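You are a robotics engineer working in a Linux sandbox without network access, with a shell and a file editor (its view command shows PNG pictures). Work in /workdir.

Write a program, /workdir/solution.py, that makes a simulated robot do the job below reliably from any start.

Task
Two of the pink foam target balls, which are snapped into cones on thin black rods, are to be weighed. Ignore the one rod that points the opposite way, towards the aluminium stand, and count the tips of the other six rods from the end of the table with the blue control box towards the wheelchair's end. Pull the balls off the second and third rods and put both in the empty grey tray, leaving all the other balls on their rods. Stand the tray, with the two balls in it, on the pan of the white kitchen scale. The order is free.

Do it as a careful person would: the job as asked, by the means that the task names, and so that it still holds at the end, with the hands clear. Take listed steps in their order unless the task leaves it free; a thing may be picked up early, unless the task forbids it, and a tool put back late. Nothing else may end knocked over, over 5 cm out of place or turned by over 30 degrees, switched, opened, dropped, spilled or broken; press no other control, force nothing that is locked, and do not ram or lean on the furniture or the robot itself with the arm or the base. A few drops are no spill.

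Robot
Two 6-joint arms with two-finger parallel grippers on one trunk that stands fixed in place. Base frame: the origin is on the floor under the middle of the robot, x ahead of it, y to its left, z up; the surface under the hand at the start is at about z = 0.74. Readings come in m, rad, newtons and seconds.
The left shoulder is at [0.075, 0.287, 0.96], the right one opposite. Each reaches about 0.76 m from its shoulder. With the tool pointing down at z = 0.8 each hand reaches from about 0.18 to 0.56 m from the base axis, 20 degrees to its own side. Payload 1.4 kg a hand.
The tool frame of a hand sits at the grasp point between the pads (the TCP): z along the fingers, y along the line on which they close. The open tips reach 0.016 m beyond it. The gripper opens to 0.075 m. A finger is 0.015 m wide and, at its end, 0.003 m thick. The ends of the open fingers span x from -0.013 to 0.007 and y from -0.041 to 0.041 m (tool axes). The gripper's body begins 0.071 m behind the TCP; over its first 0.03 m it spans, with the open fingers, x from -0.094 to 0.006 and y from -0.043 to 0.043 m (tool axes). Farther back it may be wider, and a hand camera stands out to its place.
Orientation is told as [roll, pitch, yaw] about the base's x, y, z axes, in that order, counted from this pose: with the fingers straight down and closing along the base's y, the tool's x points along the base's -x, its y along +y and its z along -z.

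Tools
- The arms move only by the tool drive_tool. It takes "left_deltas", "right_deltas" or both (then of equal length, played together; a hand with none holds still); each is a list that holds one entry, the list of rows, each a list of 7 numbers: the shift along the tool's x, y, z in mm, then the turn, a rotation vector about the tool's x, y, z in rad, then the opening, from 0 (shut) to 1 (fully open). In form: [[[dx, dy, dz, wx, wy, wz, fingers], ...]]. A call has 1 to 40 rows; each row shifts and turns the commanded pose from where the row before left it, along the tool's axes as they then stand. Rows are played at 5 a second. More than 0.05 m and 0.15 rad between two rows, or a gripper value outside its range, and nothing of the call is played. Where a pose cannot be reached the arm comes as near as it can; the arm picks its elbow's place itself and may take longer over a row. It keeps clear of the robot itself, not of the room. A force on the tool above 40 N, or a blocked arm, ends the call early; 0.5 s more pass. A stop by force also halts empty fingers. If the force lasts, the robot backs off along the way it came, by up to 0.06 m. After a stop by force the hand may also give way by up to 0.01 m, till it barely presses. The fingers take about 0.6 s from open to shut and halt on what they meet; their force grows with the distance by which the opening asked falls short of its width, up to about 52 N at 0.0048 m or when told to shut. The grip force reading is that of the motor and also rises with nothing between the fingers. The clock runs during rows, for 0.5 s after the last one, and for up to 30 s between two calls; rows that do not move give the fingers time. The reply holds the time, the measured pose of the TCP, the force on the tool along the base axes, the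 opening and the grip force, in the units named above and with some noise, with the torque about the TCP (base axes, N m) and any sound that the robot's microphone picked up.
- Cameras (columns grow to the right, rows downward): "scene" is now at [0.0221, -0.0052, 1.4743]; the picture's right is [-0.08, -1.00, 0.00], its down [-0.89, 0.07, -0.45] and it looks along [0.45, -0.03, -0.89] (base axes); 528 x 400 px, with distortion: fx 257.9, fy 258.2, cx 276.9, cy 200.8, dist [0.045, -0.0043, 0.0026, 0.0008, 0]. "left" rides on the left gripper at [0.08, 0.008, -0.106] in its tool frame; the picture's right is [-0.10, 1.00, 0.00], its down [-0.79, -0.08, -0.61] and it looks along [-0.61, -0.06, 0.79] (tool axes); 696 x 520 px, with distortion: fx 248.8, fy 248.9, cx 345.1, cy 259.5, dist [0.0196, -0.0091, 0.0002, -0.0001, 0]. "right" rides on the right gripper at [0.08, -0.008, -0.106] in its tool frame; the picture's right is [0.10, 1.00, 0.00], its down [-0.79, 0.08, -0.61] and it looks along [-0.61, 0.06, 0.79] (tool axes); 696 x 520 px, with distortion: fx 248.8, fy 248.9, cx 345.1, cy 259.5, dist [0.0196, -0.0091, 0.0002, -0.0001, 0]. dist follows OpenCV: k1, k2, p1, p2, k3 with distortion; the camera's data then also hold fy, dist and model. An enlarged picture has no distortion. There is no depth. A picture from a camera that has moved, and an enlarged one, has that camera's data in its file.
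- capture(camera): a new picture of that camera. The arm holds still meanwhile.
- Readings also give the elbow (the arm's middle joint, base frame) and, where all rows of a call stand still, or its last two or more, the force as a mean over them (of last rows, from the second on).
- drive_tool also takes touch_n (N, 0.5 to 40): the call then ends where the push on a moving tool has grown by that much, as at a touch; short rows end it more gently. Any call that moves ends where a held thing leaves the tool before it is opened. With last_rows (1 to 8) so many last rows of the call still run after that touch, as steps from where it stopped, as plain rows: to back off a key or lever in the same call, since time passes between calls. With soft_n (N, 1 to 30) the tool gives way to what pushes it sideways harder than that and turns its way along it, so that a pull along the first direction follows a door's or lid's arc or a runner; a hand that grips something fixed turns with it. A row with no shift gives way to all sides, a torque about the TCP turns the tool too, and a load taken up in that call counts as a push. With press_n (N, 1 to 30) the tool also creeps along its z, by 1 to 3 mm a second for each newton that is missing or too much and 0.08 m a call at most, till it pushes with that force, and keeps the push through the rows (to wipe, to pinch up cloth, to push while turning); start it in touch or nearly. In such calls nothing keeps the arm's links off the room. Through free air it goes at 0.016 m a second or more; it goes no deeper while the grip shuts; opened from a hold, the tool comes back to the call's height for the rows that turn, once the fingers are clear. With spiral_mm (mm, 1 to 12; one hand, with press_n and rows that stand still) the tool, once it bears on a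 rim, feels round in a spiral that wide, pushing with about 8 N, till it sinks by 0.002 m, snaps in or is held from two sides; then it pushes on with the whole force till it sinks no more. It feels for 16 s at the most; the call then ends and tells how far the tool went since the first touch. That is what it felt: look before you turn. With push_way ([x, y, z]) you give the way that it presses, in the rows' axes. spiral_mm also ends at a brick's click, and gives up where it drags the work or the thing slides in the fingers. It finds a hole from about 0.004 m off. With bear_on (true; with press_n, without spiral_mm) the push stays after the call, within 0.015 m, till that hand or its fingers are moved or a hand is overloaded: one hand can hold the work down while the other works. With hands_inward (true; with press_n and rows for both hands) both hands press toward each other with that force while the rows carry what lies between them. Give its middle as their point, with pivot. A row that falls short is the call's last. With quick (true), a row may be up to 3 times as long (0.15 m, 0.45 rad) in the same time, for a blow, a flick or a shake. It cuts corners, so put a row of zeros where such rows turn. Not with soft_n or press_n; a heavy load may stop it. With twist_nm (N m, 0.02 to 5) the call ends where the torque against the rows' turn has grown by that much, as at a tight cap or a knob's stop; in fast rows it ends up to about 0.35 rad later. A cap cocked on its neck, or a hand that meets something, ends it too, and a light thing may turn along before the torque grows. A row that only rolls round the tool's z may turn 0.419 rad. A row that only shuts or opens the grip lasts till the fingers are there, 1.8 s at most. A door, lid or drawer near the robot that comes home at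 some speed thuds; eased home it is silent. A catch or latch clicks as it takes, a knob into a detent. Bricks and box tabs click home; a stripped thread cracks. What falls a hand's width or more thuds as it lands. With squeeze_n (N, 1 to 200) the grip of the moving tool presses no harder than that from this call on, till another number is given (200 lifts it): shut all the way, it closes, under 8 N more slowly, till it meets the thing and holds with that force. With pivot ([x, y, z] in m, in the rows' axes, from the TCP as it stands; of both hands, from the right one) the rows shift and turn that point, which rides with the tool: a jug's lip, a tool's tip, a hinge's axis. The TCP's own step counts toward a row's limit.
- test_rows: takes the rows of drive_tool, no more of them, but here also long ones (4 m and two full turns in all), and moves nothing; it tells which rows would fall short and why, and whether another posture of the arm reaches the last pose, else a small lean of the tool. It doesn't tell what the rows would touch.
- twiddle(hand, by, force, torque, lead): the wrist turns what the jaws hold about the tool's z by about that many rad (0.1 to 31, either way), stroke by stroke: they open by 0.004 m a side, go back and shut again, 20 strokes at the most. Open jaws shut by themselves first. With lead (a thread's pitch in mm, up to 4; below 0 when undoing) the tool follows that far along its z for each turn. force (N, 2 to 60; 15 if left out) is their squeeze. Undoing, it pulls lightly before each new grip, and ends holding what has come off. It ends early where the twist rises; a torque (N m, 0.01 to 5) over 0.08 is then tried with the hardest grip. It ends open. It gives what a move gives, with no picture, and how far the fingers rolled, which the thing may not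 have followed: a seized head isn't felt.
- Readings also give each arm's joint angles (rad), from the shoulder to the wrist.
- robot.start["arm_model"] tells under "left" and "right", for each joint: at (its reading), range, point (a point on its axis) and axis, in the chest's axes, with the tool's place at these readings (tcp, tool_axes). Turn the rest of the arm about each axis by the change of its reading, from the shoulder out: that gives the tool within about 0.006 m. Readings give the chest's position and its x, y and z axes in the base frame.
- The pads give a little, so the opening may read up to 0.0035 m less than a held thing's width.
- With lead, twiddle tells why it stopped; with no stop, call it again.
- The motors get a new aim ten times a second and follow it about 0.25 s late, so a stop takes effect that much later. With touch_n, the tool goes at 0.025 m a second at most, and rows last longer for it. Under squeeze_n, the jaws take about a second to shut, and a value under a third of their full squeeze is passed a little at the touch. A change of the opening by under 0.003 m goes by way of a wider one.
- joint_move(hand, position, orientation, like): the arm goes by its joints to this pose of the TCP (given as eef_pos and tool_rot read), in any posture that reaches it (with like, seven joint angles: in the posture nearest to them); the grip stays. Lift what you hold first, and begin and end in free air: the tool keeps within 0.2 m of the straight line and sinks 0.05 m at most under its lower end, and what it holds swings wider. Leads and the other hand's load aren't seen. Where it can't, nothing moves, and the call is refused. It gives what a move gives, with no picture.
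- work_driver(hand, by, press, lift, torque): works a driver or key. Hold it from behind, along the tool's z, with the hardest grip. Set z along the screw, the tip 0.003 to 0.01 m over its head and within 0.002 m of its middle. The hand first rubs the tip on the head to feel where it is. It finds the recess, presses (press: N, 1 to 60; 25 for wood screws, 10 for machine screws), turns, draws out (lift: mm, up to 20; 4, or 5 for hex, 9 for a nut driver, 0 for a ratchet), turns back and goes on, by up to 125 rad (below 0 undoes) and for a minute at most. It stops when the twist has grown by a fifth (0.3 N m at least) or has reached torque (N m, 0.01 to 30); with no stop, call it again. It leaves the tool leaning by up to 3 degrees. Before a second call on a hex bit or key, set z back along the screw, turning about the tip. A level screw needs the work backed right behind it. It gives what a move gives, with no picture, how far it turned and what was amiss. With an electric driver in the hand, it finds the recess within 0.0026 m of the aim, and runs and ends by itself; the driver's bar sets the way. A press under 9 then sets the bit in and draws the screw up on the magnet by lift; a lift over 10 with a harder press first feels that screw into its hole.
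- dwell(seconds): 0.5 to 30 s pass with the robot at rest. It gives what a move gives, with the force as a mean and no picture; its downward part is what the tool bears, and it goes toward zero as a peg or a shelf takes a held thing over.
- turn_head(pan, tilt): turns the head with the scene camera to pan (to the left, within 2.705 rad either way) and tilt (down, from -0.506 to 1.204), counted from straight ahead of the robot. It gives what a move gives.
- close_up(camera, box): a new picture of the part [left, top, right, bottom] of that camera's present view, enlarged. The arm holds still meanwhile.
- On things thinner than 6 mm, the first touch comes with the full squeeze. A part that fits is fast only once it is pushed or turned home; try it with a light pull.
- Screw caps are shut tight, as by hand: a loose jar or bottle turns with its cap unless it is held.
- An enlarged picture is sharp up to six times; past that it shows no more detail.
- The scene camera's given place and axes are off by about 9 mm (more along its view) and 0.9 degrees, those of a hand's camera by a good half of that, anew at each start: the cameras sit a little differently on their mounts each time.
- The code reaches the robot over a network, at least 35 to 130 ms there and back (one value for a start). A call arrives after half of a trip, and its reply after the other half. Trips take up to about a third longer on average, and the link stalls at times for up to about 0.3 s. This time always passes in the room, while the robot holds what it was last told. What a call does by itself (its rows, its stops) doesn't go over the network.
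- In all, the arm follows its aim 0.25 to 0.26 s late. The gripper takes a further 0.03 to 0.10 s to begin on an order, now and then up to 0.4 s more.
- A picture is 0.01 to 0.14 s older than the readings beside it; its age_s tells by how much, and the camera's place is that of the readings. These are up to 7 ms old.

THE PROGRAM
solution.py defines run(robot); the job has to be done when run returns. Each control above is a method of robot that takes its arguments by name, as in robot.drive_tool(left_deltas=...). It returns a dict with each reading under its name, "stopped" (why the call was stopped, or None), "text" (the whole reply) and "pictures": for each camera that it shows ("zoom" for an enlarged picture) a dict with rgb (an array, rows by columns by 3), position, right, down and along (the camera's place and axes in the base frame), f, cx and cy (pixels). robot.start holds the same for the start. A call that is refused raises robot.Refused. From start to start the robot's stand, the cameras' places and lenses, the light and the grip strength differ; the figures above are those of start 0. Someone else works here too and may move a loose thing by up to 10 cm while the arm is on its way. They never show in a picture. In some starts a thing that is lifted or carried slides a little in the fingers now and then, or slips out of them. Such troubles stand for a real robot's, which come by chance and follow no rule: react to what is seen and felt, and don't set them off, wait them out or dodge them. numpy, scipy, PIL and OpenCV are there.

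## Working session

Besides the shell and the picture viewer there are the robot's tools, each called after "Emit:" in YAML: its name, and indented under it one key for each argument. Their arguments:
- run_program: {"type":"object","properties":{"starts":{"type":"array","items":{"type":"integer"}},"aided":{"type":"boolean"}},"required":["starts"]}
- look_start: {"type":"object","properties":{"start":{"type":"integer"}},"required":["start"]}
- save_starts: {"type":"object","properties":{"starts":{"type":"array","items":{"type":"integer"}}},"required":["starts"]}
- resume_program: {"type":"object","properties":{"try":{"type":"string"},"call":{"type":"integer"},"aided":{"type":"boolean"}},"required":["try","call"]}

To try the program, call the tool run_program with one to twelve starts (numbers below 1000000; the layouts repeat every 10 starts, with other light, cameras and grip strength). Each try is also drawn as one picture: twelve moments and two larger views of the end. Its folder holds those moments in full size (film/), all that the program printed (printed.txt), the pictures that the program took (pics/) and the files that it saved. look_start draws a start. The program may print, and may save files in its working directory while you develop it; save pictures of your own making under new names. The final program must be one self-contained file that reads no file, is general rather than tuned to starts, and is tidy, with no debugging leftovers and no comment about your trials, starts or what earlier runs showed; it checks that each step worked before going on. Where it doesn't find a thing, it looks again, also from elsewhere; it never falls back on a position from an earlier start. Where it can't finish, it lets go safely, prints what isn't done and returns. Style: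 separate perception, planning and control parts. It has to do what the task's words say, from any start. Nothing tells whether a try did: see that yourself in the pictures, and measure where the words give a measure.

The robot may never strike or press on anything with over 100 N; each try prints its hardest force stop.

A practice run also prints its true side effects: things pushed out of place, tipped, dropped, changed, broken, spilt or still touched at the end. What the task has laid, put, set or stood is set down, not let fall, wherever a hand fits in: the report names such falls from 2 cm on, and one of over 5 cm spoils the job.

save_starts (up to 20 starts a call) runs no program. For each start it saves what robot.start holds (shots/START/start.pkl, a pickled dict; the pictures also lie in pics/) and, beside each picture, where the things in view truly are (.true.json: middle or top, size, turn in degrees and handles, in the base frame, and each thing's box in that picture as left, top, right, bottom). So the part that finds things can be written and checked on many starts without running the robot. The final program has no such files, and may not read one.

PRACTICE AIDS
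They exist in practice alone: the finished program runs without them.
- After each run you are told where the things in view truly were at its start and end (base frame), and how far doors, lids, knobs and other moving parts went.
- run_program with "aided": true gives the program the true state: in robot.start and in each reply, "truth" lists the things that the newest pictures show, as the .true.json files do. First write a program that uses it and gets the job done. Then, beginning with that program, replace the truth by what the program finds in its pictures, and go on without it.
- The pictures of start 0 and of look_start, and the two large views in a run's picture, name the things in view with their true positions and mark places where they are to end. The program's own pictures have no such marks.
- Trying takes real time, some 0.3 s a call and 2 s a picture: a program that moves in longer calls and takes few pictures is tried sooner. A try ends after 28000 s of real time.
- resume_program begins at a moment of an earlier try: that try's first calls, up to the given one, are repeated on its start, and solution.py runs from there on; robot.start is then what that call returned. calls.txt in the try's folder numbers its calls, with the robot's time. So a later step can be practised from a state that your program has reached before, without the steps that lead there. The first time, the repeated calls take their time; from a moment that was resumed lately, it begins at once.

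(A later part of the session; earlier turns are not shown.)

```bash
cd /workdir && wc -l src/*.py && cat src/1_head.py src/2_perception.py
```

```text
  165 src/1_head.py
  485 src/2_perception.py
  209 src/3_planning.py
  251 src/4_control.py
  255 src/5_job.py
 1365 total
"""Pull the balls off the second and third rods, put them in the tray, stand the tray on the scale.

The job runs in rounds. Each round surveys the table with the head camera, picks the next open
step and carries it out under the guidance of a hand camera. A step that goes wrong is given up
safely, and the next survey shows what is left to do.

Parts: geometry, perception (pictures to poses), planning (poses to grips), control (the arms
and the head) and the job itself. Lengths are in m, angles in rad.
"""
from dataclasses import dataclass, replace
from itertools import product

import cv2
import numpy as np
from scipy.ndimage import gaussian_filter1d, map_coordinates
from scipy.optimize import least_squares
from scipy.spatial.transform import Rotation

# The things. A tray's frame lies under its middle with y along its long side; the scale's
# frame lies in the middle of its top with x pointing away from the display.
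TABLE_Z = 0.74
BALL_RADIUS = 0.0305
BALL_Z = TABLE_Z + 0.032
ROD_COUNT = 6
WANTED_RODS = (2, 3)
TRAY_HALF = np.array([0.080, 0.110])
TRAY_HEIGHT = 0.035
TRAY_FLOOR = 0.0046
TRAY_OUTER_FACE = ((0.0, TRAY_HEIGHT), (0.001, 0.0))        # (inset, height) of rim and foot
TRAY_INNER_FACE = ((0.0032, TRAY_HEIGHT), (0.0056, TRAY_FLOOR))
TRAY_CORNER = 0.0206
SCALE_HALF = np.array([0.110, 0.085])
SCALE_Z = TABLE_Z + 0.018
SCALE_CORNER = 0.018
SCALE_PAN = np.array([0.020, 0.0, 0.0])
SCALE_DISPLAY = (np.array([-0.086, 0.0]), np.array([0.012, 0.030]))
SCALE_BUTTON = (np.array([-0.086, -0.055]), 0.009)

# The robot. Points on a hand are given in its tool frame.
FULL_OPENING = 0.075
PAD_MIDDLE = np.array([-0.003, 0.0, 0.0])
FINGERTIPS = np.array([[0.007, -0.039, 0.016], [0.007, 0.039, 0.016]])
WRIST = np.array([-0.044, 0.0, -0.166])
SHOULDERS = {"left": np.array([0.06, 0.3, 0.96]), "right": np.array([0.06, -0.3, 0.96])}
STAND_SHADOW_X = 0.195      # nearer than this, the robot's stand hides the table from the head
WORK_AREA = (np.array([0.38, 0.0]), np.array([0.26, 0.44]))     # middle and half size


class Setback(Exception):
    """A step went wrong; a fresh look may show how to go on."""


class Unfinished(Exception):
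    """The job cannot be finished."""


# ======================================================================================
# Geometry
# ======================================================================================

UP = np.array([0.0, 0.0, 1.0])
FINGERS_DOWN = np.diag([-1.0, 1.0, -1.0])


def norm(v):
    return np.linalg.norm(v, axis=-1)


def unit(v):
    return np.asarray(v) / norm(v)[..., None]


def wrap(angle, period=2 * np.pi):
    return (angle + period / 2) % period - period / 2


def turn(rotation_vector):
    return Rotation.from_rotvec(rotation_vector).as_matrix()


def turn_between(axes, other):
    """The rotation vector, in the base frame, that takes axes to other."""
    return Rotation.from_matrix(other @ axes.T).as_rotvec()


def level_direction(heading):
    return np.array([np.cos(heading), np.sin(heading), 0.0])


def tool_axes(heading=0.0, lean=0.0):
    """Fingers down, their tips leant by lean towards heading, closing across that heading."""
    return Rotation.from_euler("yz", [-lean, heading]).as_matrix() @ FINGERS_DOWN


@dataclass(frozen=True)
class Pose:
    position: np.ndarray
    axes: np.ndarray

    @staticmethod
    def level(x, y, z, yaw):
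        return Pose(np.array([x, y, z]), turn(UP * yaw))

    def __matmul__(self, other):
        return Pose(self.to_base(other.position), self.axes @ other.axes)

    def inverse(self):
        return Pose(-self.position @ self.axes, self.axes.T)

    def to_base(self, points):
        return self.position + np.asarray(points) @ self.axes.T

    def to_local(self, points):
        return (np.asarray(points) - self.position) @ self.axes

    def shifted(self, shift):
        return Pose(self.position + shift, self.axes)

    def at_height(self, z):
        return Pose(np.append(self.position[:2], z), self.axes)

    def towards(self, other, share):
        return Pose(self.position + share * (other.position - self.position),
                    turn(share * turn_between(self.axes, other.axes)) @ self.axes)

    def is_near(self, other, distance, angle):
        return (norm(self.position - other.position) < distance
                and norm(turn_between(self.axes, other.axes)) < angle)

    @property
    def yaw(self):
        return np.arctan2(self.axes[1, 0], self.axes[0, 0])

    @property
    def tilt(self):
        return np.arccos(min(1.0, self.axes[2, 2]))


def box_distance(points, half, corner=0.0):
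    """Signed distance of points from the outline of a rounded rectangle, below zero inside."""
    beyond = np.abs(points[..., :2]) - (half - corner)
    return norm(np.maximum(beyond, 0.0)) + np.minimum(beyond.max(axis=-1), 0.0) - corner


def box_outline(half, corner, spacing=0.005):
    """Points round a rounded rectangle in the plane z = 0, and their outward normals."""
    core = np.append(half - corner, 0.0)
    arc = np.linspace(0, np.pi / 2, int(corner * np.pi / 2 / spacing) + 2)[1:-1]
    corners = core * np.array([[1, -1, 0], [1, 1, 0], [-1, 1, 0], [-1, -1, 0]])
    points, normals = [], []
    for side in range(4):
        start, end = corners[side], corners[(side + 1) % 4]
        for share in np.linspace(0, 1, int(norm(end - start) / spacing) + 1):
            points.append(start + share * (end - start))
            normals.append(level_direction(side * np.pi / 2))
        for angle in arc:
            points.append(end)
            normals.append(level_direction(side * np.pi / 2 + angle))
    return np.array(points) + corner * np.array(normals), np.array(normals)


TRAY_OUTLINE, TRAY_NORMALS = box_outline(TRAY_HALF, TRAY_CORNER)
SCALE_OUTLINE = box_outline(SCALE_HALF, SCALE_CORNER)[0]


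# ======================================================================================
# Perception
# ======================================================================================

class View:
    """A picture with its camera model and the pose of that camera."""

    def __init__(self, picture):
        self.rgb = np.asarray(picture["rgb"], np.float32)
        self.size = np.array(self.rgb.shape[1::-1])
        self.focal = float(picture["f"])
        self.matrix = np.array([[self.focal, 0, picture["cx"]],
                                [0, picture.get("fy", self.focal), picture["cy"]], [0, 0, 1]])
        self.distortion = np.array(picture.get("dist", np.zeros(5)), float)
        axes = np.column_stack([picture["right"], picture["down"], picture["along"]])
        self.camera = Pose(np.array(picture["position"], float),
                           Rotation.from_matrix(axes).as_matrix())

        smooth = cv2.GaussianBlur(self.rgb, (0, 0), 0.8)
        red, green, blue = cv2.split(smooth)
        self.brightness = smooth.mean(axis=2)
        self.log_brightness = np.log(self.brightness + 10)
        self.pinkness = (red + blue) / 2 - green
        self.pink = ((self.pinkness > np.maximum(14, 0.1 * (red + blue)))
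                     & (blue > green + 0.05 * red) & (red > 0.85 * blue))
        self.hidden = cv2.dilate(self.pink.astype(np.float32), np.ones((5, 5)))

    def hide(self, shapes):
        """Mark what the robot covers. Each shape is a set of points that spans a convex body."""
        for points in shapes:
            cv2.fillConvexPoly(self.hidden, self.outline(points), 1.0)

    def outline(self, points):
        return cv2.convexHull(np.round(self.pixels(points)).astype(np.int32))

    def shows(self, pixels):
        return self.covers(pixels) & (sample(self.hidden, pixels) == 0)

    def rays(self, pixels):
        """Unit directions of pixels, in the camera's frame."""
        flat = cv2.undistortPoints(np.asarray(pixels, float).reshape(-1, 1, 2),
                                   self.matrix, self.distortion)[:, 0]
        return unit(np.column_stack([flat, np.ones(len(flat))]))

    def ray_pixels(self, rays):
        """Pixels of directions in the camera's frame; far outside the picture if behind it."""
        depth = np.maximum(rays[..., 2], 1e-6)
        x, y = np.clip(rays[..., 0] / depth, -9, 9), np.clip(rays[..., 1] / depth, -9, 9)
        k1, k2, p1, p2, k3 = self.distortion
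        r2 = np.minimum(x * x + y * y, 4.0)
        gain = 1 + r2 * (k1 + r2 * (k2 + r2 * k3))
        bent = np.stack([x * gain + 2 * p1 * x * y + p2 * (r2 + 2 * x * x),
                         y * gain + 2 * p2 * x * y + p1 * (r2 + 2 * y * y)], axis=-1)
        return bent * np.diag(self.matrix)[:2] + self.matrix[:2, 2]

    def pixels(self, points):
        return self.ray_pixels(self.camera.to_local(points))

    def covers(self, pixels, margin=0.0):
        return np.all((pixels >= margin) & (pixels <= self.size - 1 - margin), axis=-1)

    def on_plane(self, ray, z):
        """Where a direction in the camera's frame meets the level plane at height z."""
        way = self.camera.axes @ ray
        return self.camera.position + way * (z - self.camera.position[2]) / min(way[2], -1e-3)


def sample(image, pixels):
    return map_coordinates(np.asarray(image, np.float32), [pixels[..., 1], pixels[..., 0]],
                           order=1, mode="nearest")


def plane_grid(half, step):
    """A grid of points in the plane z = 0 about the origin: rows along x, columns along y."""
    xs, ys = (np.arange(-round(h / step), round(h / step) + 1) * step for h in half)
    return np.stack(np.meshgrid(xs, ys, [0.0], indexing="ij"), axis=-1)[:, :, 0]


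def turned_copies(images, frame, step, yaws):
    """For each yaw: that turned frame, and the top views images (on a grid in frame) in it."""
    rows, columns = images[0].shape
    side = int(np.hypot(rows, columns)) | 1
    for yaw in yaws:
        cos, sin = np.cos(yaw), np.sin(yaw)
        linear = np.array([[cos, sin], [-sin, cos]])
        shift = (np.array([columns, rows]) - 1) / 2 - linear @ np.full(2, side // 2)
        mapping = np.column_stack([linear, shift])
        turned = frame @ Pose.level(0, 0, 0, yaw)
        corner = Pose(turned.to_base([-(side // 2) * step] * 2 + [0.0]), turned.axes)
        yield corner, [cv2.warpAffine(image.astype(np.float32), mapping, (side, side),
                                      flags=cv2.INTER_LINEAR | cv2.WARP_INVERSE_MAP)
                       for image in images]


def best_place(score, corner, step):
    """The highest value of a score on the grid that starts at corner, and its pose."""
    row, column = np.unravel_index(np.argmax(score), score.shape)
    return score[row, column], corner @ Pose.level(row * step, column * step, 0, 0)


# ---- Balls

@dataclass(frozen=True)
class Disc:
    """A ball as a camera sees it: the direction of its centre and its angular radius."""
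    ray: np.ndarray
    radius: float

    @staticmethod
    def through(rays):
        middle = rays.mean(axis=0)
        axis = np.linalg.svd(rays - middle, full_matrices=False)[2][2]
        return Disc(axis * np.sign(axis @ middle), np.arccos(min(1.0, abs(axis @ middle))))

    def outside_by(self, rays):
        return np.arccos(np.clip(rays @ self.ray, -1, 1)) - self.radius

    def ring(self, offsets, count):
        """Directions all round the outline, for each angular offset from it."""
        first = unit(np.cross(self.ray, [0.0, 1.0, 0.0]))
        around = np.linspace(0, 2 * np.pi, count, endpoint=False)[:, None, None]
        outward = np.cos(around) * first + np.sin(around) * np.cross(self.ray, first)
        angles = (self.radius + offsets)[..., None]
        return np.cos(angles) * self.ray + np.sin(angles) * outward

    @property
    def centre(self):
        """The ball's centre in the camera's frame, by its apparent size."""
        return self.ray * BALL_RADIUS / np.sin(self.radius)


def rough_disc(view, rays, rng):
    """The pink disc whose outline passes through most of the directions rays, or None."""
    best, most = None, 7
    for _ in range(60):
        gap = rng.integers(max(2, len(rays) // 12), len(rays) // 3 + 1)
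        disc = Disc.through(rays[(rng.integers(len(rays)) + gap * np.arange(3)) % len(rays)])
        on_outline = np.abs(disc.outside_by(rays)) < max(0.8 / view.focal, 0.015 * disc.radius)
        if on_outline.sum() > most and 3 / view.focal < disc.radius < 0.5:
            inner = view.ray_pixels(disc.ring(-disc.radius * np.array([0.2, 0.5]), 16))
            if sample(view.pink, inner).mean() > 0.5:
                best, most = on_outline, on_outline.sum()
    return None if best is None else Disc.through(rays[best])


def sharpened_disc(view, disc):
    """The disc fitted to the pink edge within a fraction of a pixel, or None if it isn't round."""
    count = 120
    for _ in range(2):
        offsets = np.linspace(-1, 1, 33) * max(3 / view.focal, 0.08 * disc.radius)
        pixels = view.ray_pixels(disc.ring(offsets, count))
        profile = sample(view.pinkness, pixels)
        inside, outside = profile[:, :6].mean(axis=1), profile[:, -4:].mean(axis=1)
        clear = (inside - outside > 12) & (outside < 0.4 * inside) & view.covers(pixels).all(axis=1)
        if clear.sum() < 0.3 * count:
            return None
        excess = profile - (inside + outside)[:, None] / 2
        last = len(offsets) - 2 - np.argmax(excess[:, -2::-1] > 0, axis=1)
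        before, after = excess[np.arange(count), last], excess[np.arange(count), last + 1]
        edge = offsets[last] + (offsets[1] - offsets[0]) * before / np.maximum(before - after, 1e-6)
        rays = disc.ring(np.where(clear, edge, 0.0)[:, None], count)[clear, 0]
        kept = np.ones(len(rays), bool)
        for _ in range(4):
            disc = Disc.through(rays[kept])
            miss = np.abs(disc.outside_by(rays))
            kept = miss < max(0.25 / view.focal, 3.5 * np.median(miss[kept]))
    on_outline = miss < max(0.6 / view.focal, 0.015 * disc.radius)
    return disc if on_outline.sum() >= 0.35 * count else None


def find_discs(view):
    """All balls in a picture, also those that touch or are partly hidden."""
    rng = np.random.default_rng(0)
    discs = []
    for contour in cv2.findContours(view.pink.astype(np.uint8), cv2.RETR_EXTERNAL,
                                    cv2.CHAIN_APPROX_NONE)[0]:
        if cv2.contourArea(contour) < 40:
            continue
        rays = view.rays(contour[:, 0])[view.covers(contour[:, 0], 2)]
        for _ in range(3):
            rough = rough_disc(view, rays, rng) if len(rays) >= 15 else None
            if rough is None:
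                break
            rays = rays[rough.outside_by(rays) > max(1.5 / view.focal, 0.08 * rough.radius)]
            disc = sharpened_disc(view, rough)
            if disc and all(seen.outside_by(disc.ray) > -0.6 * seen.radius for seen in discs):
                discs.append(disc)
    return discs


def discs_at_table(view):
    """The discs in a head picture whose size fits a ball at about the table's height."""
    return [disc for disc in find_discs(view)
            if 0.8 < norm(view.on_plane(disc.ray, BALL_Z) - view.camera.position)
            / norm(disc.centre) < 1.25]


def balls_near_hand(view):
    """Centres of the balls in a hand's picture."""
    return [view.camera.to_base(disc.centre) for disc in find_discs(view)]


def nearest(points, place, within):
    best = min(points, key=lambda point: norm(point - place), default=None)
    return best if best is not None and norm(best - place) < within else None


# ---- Rods

def find_rod_heading(view, ball):
    """The heading from a ball along its rod: a thin line that leads to a white servo bracket."""
    headings = np.radians(np.arange(-65, 65, 0.4))
    ways = np.stack([np.cos(headings), np.sin(headings), 0 * headings], axis=-1)[:, None, None]
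    sides = np.cross(UP, ways)

    def strips(along, across):
        pixels = view.pixels(ball + along[:, None, None] * ways + across[:, None] * sides)
        return sample(view.log_brightness, pixels)

    rod = strips(np.arange(0.085, 0.185, 0.001), np.linspace(-0.006, 0.006, 13))
    profile = rod.mean(axis=1)
    line = np.abs(profile - gaussian_filter1d(profile, 2.0, axis=1))[:, 4:9].mean(axis=1)
    beyond = strips(np.arange(0.15, 0.42, 0.003), np.array([-0.012, 0.012]))
    bracket = np.percentile(beyond, 97, axis=1).min(axis=1) > np.median(rod) + 0.5
    score = gaussian_filter1d(line, 1.5) * bracket
    best = np.argmax(score)
    return headings[best] if score[best] > 1.8 * np.median(line) else None


def find_control_box(view):
    """Where the largest blue thing on the table is, or None."""
    colours = cv2.GaussianBlur(view.rgb, (0, 0), 1.0)
    grey = np.median(colours.reshape(-1, 3), axis=0)
    red, green, blue = cv2.split(colours * (grey.mean() / grey).astype(np.float32))
    mask = (blue > 1.3 * red + 5) & (green > 1.1 * red)
    count, _, stats, middles = cv2.connectedComponentsWithStats(mask.astype(np.uint8))
    for label in sorted(range(1, count), key=lambda i: -stats[i, cv2.CC_STAT_AREA]):
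        place = view.on_plane(view.rays(middles[label])[0], TABLE_Z + 0.02)
        pixel_size = norm(place - view.camera.position) / view.focal
        if norm(place[:2]) < 1.6 and stats[label, cv2.CC_STAT_AREA] * pixel_size ** 2 > 0.0015:
            return place
    return None


def find_row_of_tips(view):
    """The balls on the six rods that point this way, counted from the control box, or None."""
    balls = sorted((view.on_plane(disc.ray, BALL_Z) for disc in discs_at_table(view)),
                   key=lambda ball: ball[0])
    if len(balls) > 1 and balls[-1][0] - balls[-2][0] > 0.2:
        balls.pop()     # its rod points the opposite way
    box = find_control_box(view)
    if len(balls) != ROD_COUNT or box is None:
        return None
    away_from_box = np.sign(np.mean(balls, axis=0)[1] - box[1])
    return sorted(balls, key=lambda ball: away_from_box * ball[1])


# ---- Tray

COARSE_REACHES, FINE_REACHES = (0.035, 0.025, 0.018), (0.012, 0.008, 0.005, 0.003, 0.003)


def tray_guesses(view, area, rim_z, count=3):
    """Level poses at which straight edges, seen from above at the rim's height, box in a tray."""
    step = 0.003
    frame = Pose.level(*area[0], rim_z, 0)
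    pixels = view.pixels(frame.to_base(plane_grid(area[1], step)))
    usable = view.shows(pixels)
    if not usable.any():
        return []
    top = sample(view.log_brightness, pixels)
    white = usable & (top > np.median(top[usable]) + 0.8)
    usable = cv2.erode(usable.astype(np.uint8), np.ones((5, 5), np.uint8))
    half_x, half_y = np.round(TRAY_HALF / step).astype(int)
    long_side, short_side = 2 * half_y - 11, 2 * half_x - 11

    guesses = []
    yaws = np.radians(np.arange(-90, 90, 4))
    for corner, (image, valid, filled) in turned_copies([top, usable, white], frame, step, yaws):
        score = -0.7 * cv2.blur(filled, (long_side, short_side))
        for axis, half, window in ((0, half_x, (long_side, 3)), (1, half_y, (3, short_side))):
            edges = np.minimum(np.abs(np.gradient(image, axis=axis)) / 0.15, 1.0) * (valid > 0.99)
            wall = cv2.blur(edges, window)
            score += (np.roll(wall, half, axis) + np.roll(wall, -half, axis)) / 4
        guesses.append(best_place(score, corner, step))

    distinct = []
    for _, pose in sorted(guesses, key=lambda guess: -guess[0]):
        if not any(pose.is_near(other, 0.015, 0.15) for other in distinct):
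            distinct.append(pose)
    return [pose.shifted(-UP * TRAY_HEIGHT) for pose in distinct[:count]]


def tray_edges(view, tray):
    """Points where the light walls end in the picture, and the way to their dark sides."""
    camera = tray.to_local(view.camera.position)
    points, dark_ways = [], []
    for side, (rim, foot) in ((1, TRAY_OUTER_FACE), (-1, TRAY_INNER_FACE)):
        rim, foot = (TRAY_OUTLINE - inset * TRAY_NORMALS + z * UP for inset, z in (rim, foot))
        face_normals = side * np.cross(np.cross(UP, TRAY_NORMALS), rim - foot)
        face_seen = np.sum(face_normals * (camera - rim), axis=1) > 0
        points.append(np.where(face_seen[:, None], foot, rim))
        dark_ways.append(side * TRAY_NORMALS)
    return tray.to_base(np.vstack(points)), np.vstack(dark_ways) @ tray.axes.T


def match_tray_edges(view, tray, reach):
    """Pair the tray's edge points with light-to-dark steps within reach (m) in the picture.

    Gives, for the points that show: their places, the edge's normals (in m per pixel) and
    the distances to the steps along these, which are infinite where there is no step.
    """
    points, dark_ways = tray_edges(view, tray)
    pixels = view.pixels(points)
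    shown = view.shows(pixels)
    points, dark_ways, pixels = points[shown], dark_ways[shown], pixels[shown]
    along, dark = (view.pixels(points + 0.001 * way) - pixels
                   for way in (np.cross(tray.axes[:, 2], dark_ways), dark_ways))
    normals = along[:, ::-1] * [1, -1] / np.maximum(norm(along), 1e-9)[:, None]
    normals *= np.sign(np.sum(normals * dark, axis=1))[:, None]
    pixel_size = view.camera.to_local(points)[:, 2:] / view.focal

    spread = np.linspace(-1, 1, 41)
    offsets = spread * np.maximum(reach / pixel_size, 2.5)
    gap = np.maximum(1.5, 0.8 * (offsets[:, 1:2] - offsets[:, :1]))
    light_side, dark_side = (pixels[:, None] + shifted[..., None] * normals[:, None]
                             for shifted in (offsets - gap, offsets + gap))
    fall = sample(view.log_brightness, light_side) - sample(view.log_brightness, dark_side)
    fall *= view.shows(light_side) & view.covers(dark_side)
    rows = np.arange(len(points))
    best = np.argmax(np.tanh(fall / 0.6) * (1 - 0.4 * spread ** 2), axis=1)
    found = (fall[rows, best] > 0.1) & (np.abs(spread[best]) < 1)
    return points, normals * pixel_size, np.where(found, (offsets * pixel_size)[rows, best], np.inf)


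def fit_tray(view, guess, from_hand=False, reaches=FINE_REACHES):
    """Fit the tray's edges from a guess. Gives the pose and the share of edges that agree.

    Only a hand's camera is near enough to tell the tray's height and tilt.
    """
    height_doubt, tilt_doubt = (0.015, 0.08) if from_hand else (1e-6, 1e-5)
    stiffness = np.array([0.05, 0.05, height_doubt, tilt_doubt, tilt_doubt, 0.5]) ** -2.0
    tray, change = guess, np.zeros(6)
    for reach in reaches:
        points, normals, misses = match_tray_edges(view, tray, reach)
        shown, found = len(points), np.isfinite(misses)
        if found.sum() < 25:
            return guess, 0.0
        points, normals, misses = points[found], normals[found], misses[found]
        pulls = np.column_stack([np.sum((view.pixels(points + way) - view.pixels(points - way))
                                        * normals, axis=1) / 2e-4 for way in 1e-4 * np.eye(3)])
        slopes = np.hstack([pulls, np.cross(points - tray.position, pulls)])
        step = np.zeros(6)
        for spread in np.array([1.0, 0.6, 0.4, 0.25, 0.25, 0.25]) * reach:
            weighted = slopes.T / (spread ** 2 + (misses - slopes @ step) ** 2)
            step = np.linalg.solve(weighted @ slopes + np.diag(stiffness),
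                                   weighted @ misses - stiffness * change)
        change += step
        tray = Pose(guess.position + change[:3], turn(change[3:]) @ guess.axes)
    tolerance = np.maximum(0.001, 0.8 * norm(normals))
    return tray, np.sum(np.abs(misses - slopes @ step) < tolerance) / max(shown, 120)


def find_tray(view, expected=None, from_hand=False):
    """The tray's pose, near the expected one or anywhere in the work area; None if not seen."""
    def attempts():
        if expected is None:
            guesses = tray_guesses(view, WORK_AREA, TABLE_Z + TRAY_HEIGHT)
        else:
            yield expected, FINE_REACHES
            area = (expected.position[:2], (0.24, 0.24))
            guesses = [expected] + tray_guesses(view, area, expected.position[2] + TRAY_HEIGHT)
        rng = np.random.default_rng(0)
        for jolt in (0, 1, 1, 1, 1, 1):
            for guess in guesses + ([tray] if tray else []):
                shift = jolt * rng.normal(0, 0.012, 3) * [1, 1, from_hand]
                rotation = jolt * rng.normal(0, 0.06, 3) * [from_hand, from_hand, 1]
                yield (Pose(guess.position + shift, turn(rotation) @ guess.axes),
                       COARSE_REACHES[rng.integers(3):] + FINE_REACHES)

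    tray, agreement = None, 0.0
    for guess, reaches in attempts():
        fitted, share = fit_tray(view, guess, from_hand, reaches)
        if share > agreement and fitted.tilt < 0.5:
            tray, agreement = fitted, share
        if agreement > 0.88:
            break
    if agreement < (0.72 if from_hand else 0.5):
        return None
    if np.cos(tray.yaw - (expected.yaw if expected else 0.0)) < 0:
        tray = tray @ Pose.level(0, 0, 0, np.pi)
    return tray


def tray_body(tray):
    """Points that enclose the tray with a small margin."""
    outline = TRAY_OUTLINE + 0.004 * TRAY_NORMALS
    return tray.to_base(np.vstack([outline, outline + TRAY_HEIGHT * UP]))


# ---- Scale

def scale_pattern(points):
    """How white the scale is at points in its frame: 1 on its top, 0 beside it."""
    def inside(distance):
        return np.clip(0.5 - distance / 0.004, 0.0, 1.0)

    flat = points[..., :2]
    return (inside(box_distance(flat, SCALE_HALF, SCALE_CORNER))
            - 0.3 * inside(box_distance(flat - SCALE_DISPLAY[0], SCALE_DISPLAY[1]))
            - 0.7 * inside(norm(flat - SCALE_BUTTON[0]) - SCALE_BUTTON[1]))


def find_scale(view, trays, expected=None):
    """The scale's pose, or None. A tray at any of the poses trays may hide a part of it."""
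    step = 0.003
    frame = Pose.level(*WORK_AREA[0], SCALE_Z, 0)
    grid = frame.to_base(plane_grid(WORK_AREA[1], step))
    pixels = view.pixels(grid)
    covered = np.zeros_like(view.hidden)
    for tray in trays:
        cv2.fillConvexPoly(covered, view.outline(tray_body(tray)), 1.0)
    seen = view.shows(pixels) & (sample(covered, pixels) == 0) & (grid[..., 0] > STAND_SHADOW_X)
    top = sample(view.brightness, pixels) * seen
    table = np.median(top[seen]) if seen.any() else 255.0
    white = cv2.erode(top, np.ones((3, 3))).max()
    if white < 2 * table:
        return None
    whiteness = np.clip(((top - table) / (white - table) - 0.15) / 0.7, 0.0, 1.0) * seen

    pattern = scale_pattern(plane_grid(SCALE_HALF + step, step)).astype(np.float32)
    guesses = []
    yaws = np.radians(np.arange(-180, 180, 4))
    for corner, (image, valid) in turned_copies([whiteness, seen], frame, step, yaws):
        score = 2 * cv2.filter2D(image, -1, pattern) - cv2.filter2D(valid, -1, pattern ** 2)
        guesses.append(best_place(score, corner, step))
    guesses = [pose for _, pose in sorted(guesses, key=lambda guess: -guess[0])[:3]]

    def fit(guess):
        near = seen & (box_distance(guess.to_local(grid), SCALE_HALF) < 0.03)
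        points, values = guess.to_local(grid[near]), whiteness[near]

        def misses(change):
            shape = scale_pattern(Pose.level(*change[:2], 0, change[2]).to_local(points))
            return np.append(shape - values, change / [0.01, 0.01, 0.1])

        change = least_squares(misses, np.zeros(3), x_scale=[1, 1, 10], max_nfev=15).x
        pose = guess @ Pose.level(*change[:2], 0, change[2])
        shape = scale_pattern(pose.to_local(grid[near]))
        return pose, np.sum(2 * shape * values - shape ** 2), np.sum(shape ** 2)

    scale, score, possible = max(map(fit, guesses), key=lambda result: result[1])
    if expected is not None:
        kept = fit(expected)
        if kept[1] > 0.9 * score:
            scale, score, possible = kept
    return scale if possible * step ** 2 > 0.001 and score > 0.6 * possible else None


# ---- Calibration of a hand's camera

def find_fingertip(view, disc):
    """The direction of the fingertip that shows dark in front of a ball, or None."""
    pixels = np.stack(np.meshgrid(*map(np.arange, view.size)), axis=-1)
    depth_in_disc = -disc.outside_by(view.rays(pixels)).reshape(view.pink.shape) / disc.radius
    inside = depth_in_disc > 0.07
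    dark = inside & (view.pinkness < 0.45 * np.median(view.pinkness[inside & view.pink]))
    count, labels, stats, _ = cv2.connectedComponentsWithStats(dark.astype(np.uint8))
    if count < 2:
        return None
    finger = pixels[labels == 1 + np.argmax(stats[1:, cv2.CC_STAT_AREA])]
    top = finger[:, 1].min()
    column = finger[finger[:, 1] <= top + 0.007 * view.focal, 0].mean()
    if len(finger) < 0.02 * inside.sum() or top < 3 or depth_in_disc[top, int(column)] < 0.15:
        return None
    return view.rays([column, top - 0.5])[0]


def crossing_point(points, directions):
    """The point nearest to the lines through points, and by how much it misses them."""
    across = np.eye(3) - directions[:, :, None] * directions[:, None, :]
    crossing = np.linalg.solve(across.sum(axis=0), np.einsum("nij,nj->i", across, points))
    return crossing, norm(np.einsum("nij,nj->ni", across, points - crossing)).max()
```

```bash
cd /workdir && cat src/3_planning.py src/4_control.py
```

```text
# ======================================================================================
# Planning
# ======================================================================================

PULL_LENGTH = 0.03
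RELEASE_OPENING = 0.072
PINCH_OPENING = 0.03
PINCH_DEPTH = 0.005         # of the TCP below the tray's rim
CARRY_CLEARANCE = 0.015


@dataclass(frozen=True)
class Rod:
    seat: np.ndarray        # the centre of a ball that is snapped into its cone
    heading: float = None   # from the seat along the rod; measured for the wanted rods only

    @property
    def wanted(self):
        return self.heading is not None


@dataclass(frozen=True)
class Scene:
    tray: Pose
    scale: Pose
    rods: list
    balls: list

    def ball_on(self, rod):
        return nearest(self.balls, rod.seat, 0.03)

    def in_tray(self, ball):
        return box_distance(self.tray.to_local(ball), TRAY_HALF) < -0.01

    @property
    def balls_in_tray(self):
        return [ball for ball in self.balls if self.in_tray(ball)]

    @property
    def balls_to_fetch(self):
        """Pairs of a ball and its rod, or of a ball that lies loose and None."""
        seats = [rod.seat for rod in self.rods]
        loose = [(ball, None) for ball in self.balls
                 if not self.in_tray(ball) and nearest(seats, ball, 0.03) is None]
        return loose + [(self.ball_on(rod), rod) for rod in self.rods
                        if rod.wanted and self.ball_on(rod) is not None]

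    @property
    def other_balls_seated(self):
        return all(self.ball_on(rod) is not None for rod in self.rods if not rod.wanted)

    @property
    def tray_goal(self):
        yaw = self.tray.yaw + wrap(self.scale.yaw - self.tray.yaw, np.pi)
        return Pose.level(*self.scale.to_base(SCALE_PAN), yaw)

    @property
    def tray_on_pan(self):
        return self.tray.is_near(self.tray_goal, 0.012, 0.14)

    @property
    def tray_lies_flat(self):
        outline = self.scale.to_local(self.tray.to_base(TRAY_OUTLINE))
        return (over_scale(self.scale, self.tray.position, inset=0.02)
                or box_distance(outline, SCALE_HALF, SCALE_CORNER).min() > 0)

    def without(self, ball):
        return replace(self, balls=[other for other in self.balls if other is not ball])

    def with_tray(self, tray, seen_balls=()):
        """The scene with the tray, and the balls in it, at another pose."""
        moved = replace(self, tray=tray)
        seen = [ball for ball in seen_balls if moved.in_tray(ball)
                and abs(tray.to_local(ball)[2] - TRAY_FLOOR - BALL_RADIUS) < 0.015]
        carried = [tray.to_base(self.tray.to_local(ball)) for ball in self.balls_in_tray]
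        hidden = sorted(carried, key=lambda ball: min((norm(ball - s) for s in seen), default=0))
        outside = [ball for ball in self.balls if not self.in_tray(ball)]
        return replace(moved, balls=outside + seen + hidden[len(seen):])


def over_scale(scale, point, inset=0.0):
    return box_distance(scale.to_local(point), SCALE_HALF) < -inset


def grasp_pose(point, axes):
    """The tool pose that has point between the middles of the pads."""
    return Pose(point - axes @ PAD_MIDDLE, axes)


def reach_slack(side, tool):
    """How far (m) a tool pose is from the limits of an arm; below zero if out of reach."""
    wrist = tool.to_base(WRIST) - SHOULDERS[side]
    outward = unit(wrist * [1, 1, 0])
    across = np.array([-outward[1], outward[0], 0.0])
    along_x, along_y, fingers = tool.axes.T
    stretch = norm(wrist - 0.02 * outward - 0.074 * unit(fingers - across * (fingers @ across)))
    roll = np.arctan2(along_x @ across, along_y @ across)
    return min(0.505 - stretch, stretch - 0.16, 0.1 * (1.9 - abs(roll)))


def hand_spheres(opening):
    """Spheres (x, y, z, radius in the tool frame) that cover the fingers and the camera."""
    finger = np.array([[-0.002, 0.002, 0.012, 0.008], [-0.006, 0.004, 0.0, 0.011],
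                       [-0.016, 0.008, -0.02, 0.016], [-0.028, 0.013, -0.04, 0.022]])
    finger[:, 1] += opening / 2
    return np.vstack([finger, finger * [1, -1, 1, 1], [0.085, 0.0, -0.115, 0.028]])


def gaps(scene, tool, spheres, cones):
    """The free space between spheres that ride on the tool and each thing on the table."""
    centres = tool.to_base(spheres[:, :3])
    at_tray, at_scale = scene.tray.to_local(centres), scene.scale.to_local(centres)
    walls = np.hypot(box_distance(at_tray, TRAY_HALF - 0.002, TRAY_CORNER),
                     np.maximum(at_tray[:, 2] - TRAY_HEIGHT, 0.0))
    scale = np.hypot(np.maximum(box_distance(at_scale, SCALE_HALF), 0.0), at_scale[:, 2])
    bodies = scene.balls + [rod.seat + 0.025 * level_direction(rod.heading) for rod in cones]
    round_things = norm(centres - np.reshape(bodies, (-1, 1, 3))) - BALL_RADIUS
    return np.vstack([walls, scale, round_things]) - spheres[:, 3]


def pose_cost(side, tool, free_space=np.array([1.0])):
    """Zero for an easy pose, more the nearer it is to a limit or a thing; infinite beyond."""
    slack = reach_slack(side, tool)
    if slack < 0 or free_space.min() < -0.006:
        return np.inf
    return (max(0.0, 1 - slack / 0.04) ** 2
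            + np.sum(np.maximum(0.0, 1 - free_space / 0.012) ** 2))


def cheapest(options, task):
    """The first member of each option is its cost; gives the option with the least."""
    best = min(options, key=lambda option: option[0], default=(np.inf,))
    if np.isinf(best[0]):
        raise Setback(f"there is no way to {task}")
    return best


def release_options(scene, side):
    """Tool poses that lay a held ball on the tray's floor, with their costs."""
    spheres = np.vstack([hand_spheres(RELEASE_OPENING), [*PAD_MIDDLE, BALL_RADIUS]])
    cones = [rod for rod in scene.rods if rod.wanted]
    bearing = np.arctan2(*(scene.tray.position - SHOULDERS[side])[1::-1])
    for x, y, swing, lean in product((-0.025, 0.0, 0.025), (-0.065, -0.04, 0.04, 0.065),
                                     np.radians(np.arange(-75, 76, 15)), (0.15, 0.4, 0.65)):
        spot = scene.tray.to_base([x, y, TRAY_FLOOR + BALL_RADIUS + 0.002])
        tool = grasp_pose(spot, tool_axes(bearing + swing, lean))
        awkward = 0.3 * lean + 0.1 * abs(swing) + 10 * abs(y) + 0.5 * norm(spot - SHOULDERS[side])
        yield pose_cost(side, tool, gaps(scene, tool, spheres, cones)) + awkward, tool


def plan_release(scene, side):
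    return cheapest(release_options(scene, side), "lay the ball in the tray")[1]


def plan_pick(scene, ball, rod):
    """The arm and the tool axes with which to take a ball: along its rod, if it is on one."""
    scene, spheres = scene.without(ball), hand_spheres(FULL_OPENING)
    cones = [other for other in scene.rods if other.wanted and other is not rod]
    headings = [rod.heading] if rod else np.radians(np.arange(-105, 106, 15))
    pull = -PULL_LENGTH * level_direction(rod.heading) if rod else np.zeros(3)
    options = []
    for side in SHOULDERS:
        delivery = min(cost for cost, _ in release_options(scene, side))
        for heading, lean in product(headings, (0.1, 0.25, 0.4, 0.55, 0.7, 0.85)):
            grasp = grasp_pose(ball, tool_axes(heading, lean))
            cost = sum(pose_cost(side, tool, gaps(scene, tool, spheres, cones))
                       for tool in (grasp, grasp.shifted(pull)))
            awkward = abs(lean - 0.55) + 0.1 * abs(heading) + 3 * norm(ball - SHOULDERS[side])
            options.append((cost + delivery + awkward, side, grasp.axes))
    return cheapest(options, "take the ball")[1:]


def ball_carry_lift(scene, ball, destination):
    """How far to lift a ball so that it clears the rim and any ball on its straight way."""
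    way = np.linspace(ball, destination, 30)[:, :2]
    tops = [scene.tray.position[2] + TRAY_HEIGHT]
    tops += [other[2] + BALL_RADIUS for other in scene.balls if norm(way - other[:2]).min() < 0.06]
    if over_scale(scene.scale, np.column_stack([way, way[:, 0]]), inset=-0.04).any():
        tops.append(SCALE_Z)
    return max(tops) + CARRY_CLEARANCE - (ball[2] - BALL_RADIUS)


def plan_pinch(scene, sides):
    """The arm and the tool pose with which to pinch a short wall and carry the tray to the pan."""
    spheres = hand_spheres(PINCH_OPENING)
    cones = [rod for rod in scene.rods if rod.wanted]
    options = []
    for side, end, offset, heading, lean in product(
            sides, (-1, 1), (0.0, -0.025, 0.025, -0.045, 0.045), (0.0, np.pi), (0.0, 0.2, 0.4)):
        wall = np.array([offset, end * (TRAY_HALF[1] - 0.002), TRAY_HEIGHT - PINCH_DEPTH])
        grip = grasp_pose(wall, tool_axes(heading, lean))
        tool = scene.tray @ grip
        cost = (pose_cost(side, tool, gaps(scene, tool, spheres, cones))
                + pose_cost(side, scene.tray_goal @ grip))
        options.append((cost + 15 * abs(offset) + lean + 0.1 * heading, side, tool))
    return cheapest(options, "carry the tray")[1:]


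def next_tray_stop(scene):
    """Where the lifted tray goes next: towards the pan, but never across the display's end."""
    goal = scene.tray_goal.at_height(scene.tray.position[2])
    short_by = SCALE_PAN[0] - scene.scale.to_local(scene.tray.position)[0]
    if short_by > 0.02:
        return Pose.level(*(scene.tray.position + short_by * scene.scale.axes[:, 0]), goal.yaw)
    distance = norm(goal.position - scene.tray.position)
    stop = scene.tray.towards(goal, 0.16 / distance if distance > 0.2 else 1.0)
    return Pose.level(*stop.position, stop.yaw)


# ======================================================================================
# Control
# ======================================================================================

FAST, CAREFUL, SLOW = 0.15, 0.05, 0.015     # m/s
ROW_TIME = 0.2
SAFE_Z = 0.87
PARKED = {"left": Pose(np.array([0.25, 0.42, 1.0]), FINGERS_DOWN),
          "right": Pose(np.array([0.25, -0.42, 1.0]), FINGERS_DOWN)}
MOST_LEAD = np.array([0.02, 0.02, 0.02, 0.06, 0.06, 0.06])


def close_up(robot, camera, view, points):
    """An enlarged picture of the part of a camera's view that holds points."""
    pixels = view.pixels(points)
    low, high = pixels.min(axis=0), pixels.max(axis=0)
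    size = view.size * np.clip(((high - low) / view.size).max(), 0.25, 1.0)
    corner = np.clip((low + high - size) / 2, 0, view.size - size)
    box = [int(value) for value in (*corner, *(corner + size))]
    return View(robot.close_up(camera=camera, box=box)["pictures"]["zoom"])


class Head:
    """The scene camera."""

    def __init__(self, robot):
        self.robot = robot
        self.view = None

    def overview(self, pan, tilt):
        self.robot.turn_head(pan=pan, tilt=tilt)
        self.view = View(self.robot.capture(camera="scene")["pictures"]["scene"])
        return self.view

    def look_at(self, middle, half):
        """A close-up of a rectangle of the table."""
        corners = [[*(middle[:2] + np.multiply(half, signs)), TABLE_Z]
                   for signs in product((-1, 1), repeat=2)]
        return close_up(self.robot, "scene", self.view, corners)


@dataclass(frozen=True)
class Load:
    """How a held thing is put back: the tool pose where it rests and the height to go there at."""
    rest: Pose
    carry_z: float


class Arm:
    """An arm with its gripper and camera. Poses are those of its tool."""

    def __init__(self, robot, side):
        self.robot, self.side = robot, side
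        self.take_readings(robot.start)
        self.aim = self.read                # the commanded pose
        self.lead = np.zeros(6)             # how far the aim has to lie beyond a goal
        self.twist = np.eye(3)              # from the tool's axes as read to the true ones
        self.mount = self.read.inverse() @ View(robot.start["pictures"][side]).camera
        self.eye = None                     # the camera's true place on the tool, once measured
        self.opening = self.approach_opening = FULL_OPENING
        self.load = None

    # ---- Sensing

    def take_readings(self, reply):
        angles = reply[f"{self.side}_tool_rot"]
        self.read = Pose(np.array(reply[f"{self.side}_eef_pos"], float),
                         Rotation.from_euler("xyz", angles).as_matrix() @ FINGERS_DOWN)
        self.elbow = np.array(reply[f"{self.side}_elbow"], float)
        self.width = reply[f"{self.side}_width"]

    @property
    def pose(self):
        return Pose(self.read.position, self.read.axes @ self.twist)

    @property
    def camera(self):
        return self.pose @ Pose(self.mount.position if self.eye is None else self.eye,
                                self.mount.axes)

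    @property
    def links(self):
        """Sets of points that enclose the upper arm, the forearm and the wrist."""
        wrist = self.pose.to_base(WRIST)
        joints = [SHOULDERS[self.side], self.elbow, wrist + 0.06 * UP, wrist - 0.06 * UP]
        ball = 0.075 * unit([way for way in product((-1, 0, 1), repeat=3) if any(way)])
        return [np.vstack([start + ball, end + ball]) for start, end in zip(joints, joints[1:])]

    @property
    def gripper(self):
        """Sets of points that enclose the gripper's body and each finger."""
        inner = self.width / 2 - 0.002
        finger = np.array([*product((-0.014, 0.008), (inner, inner + 0.007), [0.018]),
                           *product((-0.06, 0.008), (inner, inner + 0.034), [-0.066])])
        body = list(product((-0.094, 0.01), (-0.056, 0.056), (-0.064, -0.12)))
        return [self.pose.to_base(part) for part in (finger, finger * [1, -1, 1], body)]

    def look(self, at=None):
        """A picture by the hand's camera; enlarged if at gives a point on the tool."""
        view = View(self.robot.capture(camera=self.side)["pictures"][self.side])
        self.read = view.camera @ self.mount.inverse()
        if at is not None:
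            view = close_up(self.robot, self.side, view, [self.read.to_base(at)])
        view.camera = self.camera
        view.hide(self.gripper)
        return view

    def level_by(self, seen):
        """Correct the twist by a thing that is level in truth. Gives its corrected pose."""
        before = self.pose
        self.twist = self.read.axes.T @ turn(np.cross(seen.axes[:, 2], UP)) @ before.axes
        return self.pose @ before.inverse() @ seen

    # ---- Moving

    def drive(self, aim, speed, **options):
        """Take the commanded pose straight to aim."""
        shift, rotation = aim.position - self.aim.position, turn_between(self.aim.axes, aim.axes)
        count = min(40, 1 + int(max(norm(shift) / (speed * ROW_TIME), norm(rotation) / 0.08)))
        spin = rotation @ self.aim.axes / count
        rows = [np.r_[1000 * shift @ self.aim.axes @ turn(spin * index) / count, spin,
                      self.opening / FULL_OPENING].tolist() for index in range(count)]
        try:
            reply = self.robot.drive_tool(**{f"{self.side}_deltas": [rows]}, **options)
        except self.robot.Refused as refusal:
            raise Setback(f"the {self.side} arm refused a move: {refusal}") from None
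        self.take_readings(reply)
        self.aim = self.read if reply["stopped"] else aim
        if reply["stopped"]:
            raise Setback(f"the {self.side} arm stopped: {reply['stopped']}")
        if self.load and not self.holds_something:
            raise Setback(f"the {self.side} hand lost its load")

    def move(self, goal, opening):
        """Cross free air quickly."""
        self.opening, self.lead = opening, np.zeros(6)
        for _ in range(3):
            aim = Pose(goal.position, goal.axes @ self.twist.T)
            self.drive(aim, FAST)
            if self.read.is_near(aim, 0.015, 0.04):
                return
            self.aim = self.read

    def guide(self, goal, speed=CAREFUL, tolerance=0.0025):
        """Go to goal in short stages, steering against the joints' sag and friction."""
        start = self.pose
        count = 1 + int(norm(goal.position - start.position) / 0.06)
        for index in range(1, count + 5):
            if index > count and self.pose.is_near(goal, tolerance, 0.02):
                return
            lag = np.append(self.aim.position - self.read.position,
                            turn_between(self.read.axes, self.aim.axes))
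            self.lead = np.clip(self.lead + 0.7 * (lag - self.lead), -MOST_LEAD, MOST_LEAD)
            stage = start.towards(goal, min(1.0, index / count))
            self.drive(Pose(stage.position + self.lead[:3],
                            turn(self.lead[3:]) @ stage.axes @ self.twist.T), speed)

    def home_in(self, goal, way, stages, locate):
        """Close in on a goal from the direction way, by stages of (distance, tolerance).

        locate looks and gives the goal anew, and whether it is sure of it.
        """
        stage = 0
        for _ in range(len(stages) + 8):
            distance, tolerance = stages[stage]
            self.guide(goal.shifted(distance * way), tolerance=tolerance / 2)
            goal, sure = locate()
            if sure and self.pose.is_near(goal.shifted(distance * way), tolerance, 0.05):
                stage += 1
                if stage == len(stages):
                    return
            elif stage > 0 and not (sure and self.pose.is_near(goal.shifted(distance * way),
                                                               0.015, 0.2)):
                self.guide(self.pose.shifted((stages[0][0] - distance) * way), tolerance=0.006)
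                stage = 0
        raise Setback(f"the {self.side} hand could not home in")

    def pull(self, way):
        """Draw a ball along way until it has come free, aiming high against the arm's sag."""
        start = self.pose.position
        for length in (0.022, 0.008, 0.008, 0.008, 0.008):
            self.drive(self.aim.shifted(length * (way + 0.25 * UP)), SLOW)
            if (self.pose.position - start) @ way > PULL_LENGTH - 0.008:
                return
        raise Setback("the ball does not come off")

    def lower(self, z):
        """Sink step by step until the load stands, which it should at about height z."""
        step, pressed = 0.004, 0.0
        while pressed < (0.005 if self.pose.position[2] < z + 0.005 else 0.018):
            before = self.pose.position[2]
            if before < z - 0.012:
                raise Setback("the load found nothing to stand on")
            self.drive(self.aim.shifted(-step * UP), SLOW)
            sunk = before - self.pose.position[2]
            pressed = pressed + step - sunk if sunk < step / 2 else 0.0
        self.drive(self.aim.shifted(min(pressed, 0.008) * UP), SLOW)

    # ---- Gripping

    @property
    def holds_something(self):
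        return self.opening == 0 and self.width > 0.001

    def set_fingers(self, opening, **options):
        self.opening = opening
        for _ in range(8):
            before = self.width
            self.drive(self.aim, SLOW, **options)
            if abs(self.width - before) < 0.001 or abs(self.width - opening) < 0.002:
                return

    def grip(self, force, widths):
        """Shut the fingers and check that they hold a thing of a width between widths."""
        self.approach_opening = self.opening
        self.set_fingers(0.0, squeeze_n=force)
        if not widths[0] < self.width < widths[1]:
            raise Setback(f"the {self.side} hand missed its grip")

    def lift(self, by):
        self.load = Load(self.pose, self.pose.position[2] + by)
        self.guide(self.pose.shifted(by * UP), tolerance=0.004)

    def release(self, opening):
        self.load = None
        self.set_fingers(opening)

    def put_back(self):
        load = self.load
        try:
            self.set_fingers(0.0)
            for stop in (self.pose.at_height(load.carry_z), load.rest.at_height(load.carry_z),
                         load.rest):
                self.guide(stop, tolerance=0.004)
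        except Setback as setback:
            print(f"Could not put the load back: {setback}.")
        self.load = None

    def retreat(self):
        """Put back what the hand still holds, rise clear of the table and park."""
        if self.load and self.holds_something:
            self.put_back()
        self.load = None
        if self.holds_something:
            self.release(self.approach_opening)
        if self.pose.position[2] < SAFE_Z:
            self.guide(self.pose.at_height(SAFE_Z), 2 * CAREFUL, tolerance=0.02)
        if not self.pose.is_near(PARKED[self.side], 0.03, 0.2):
            self.move(PARKED[self.side], FULL_OPENING)
```

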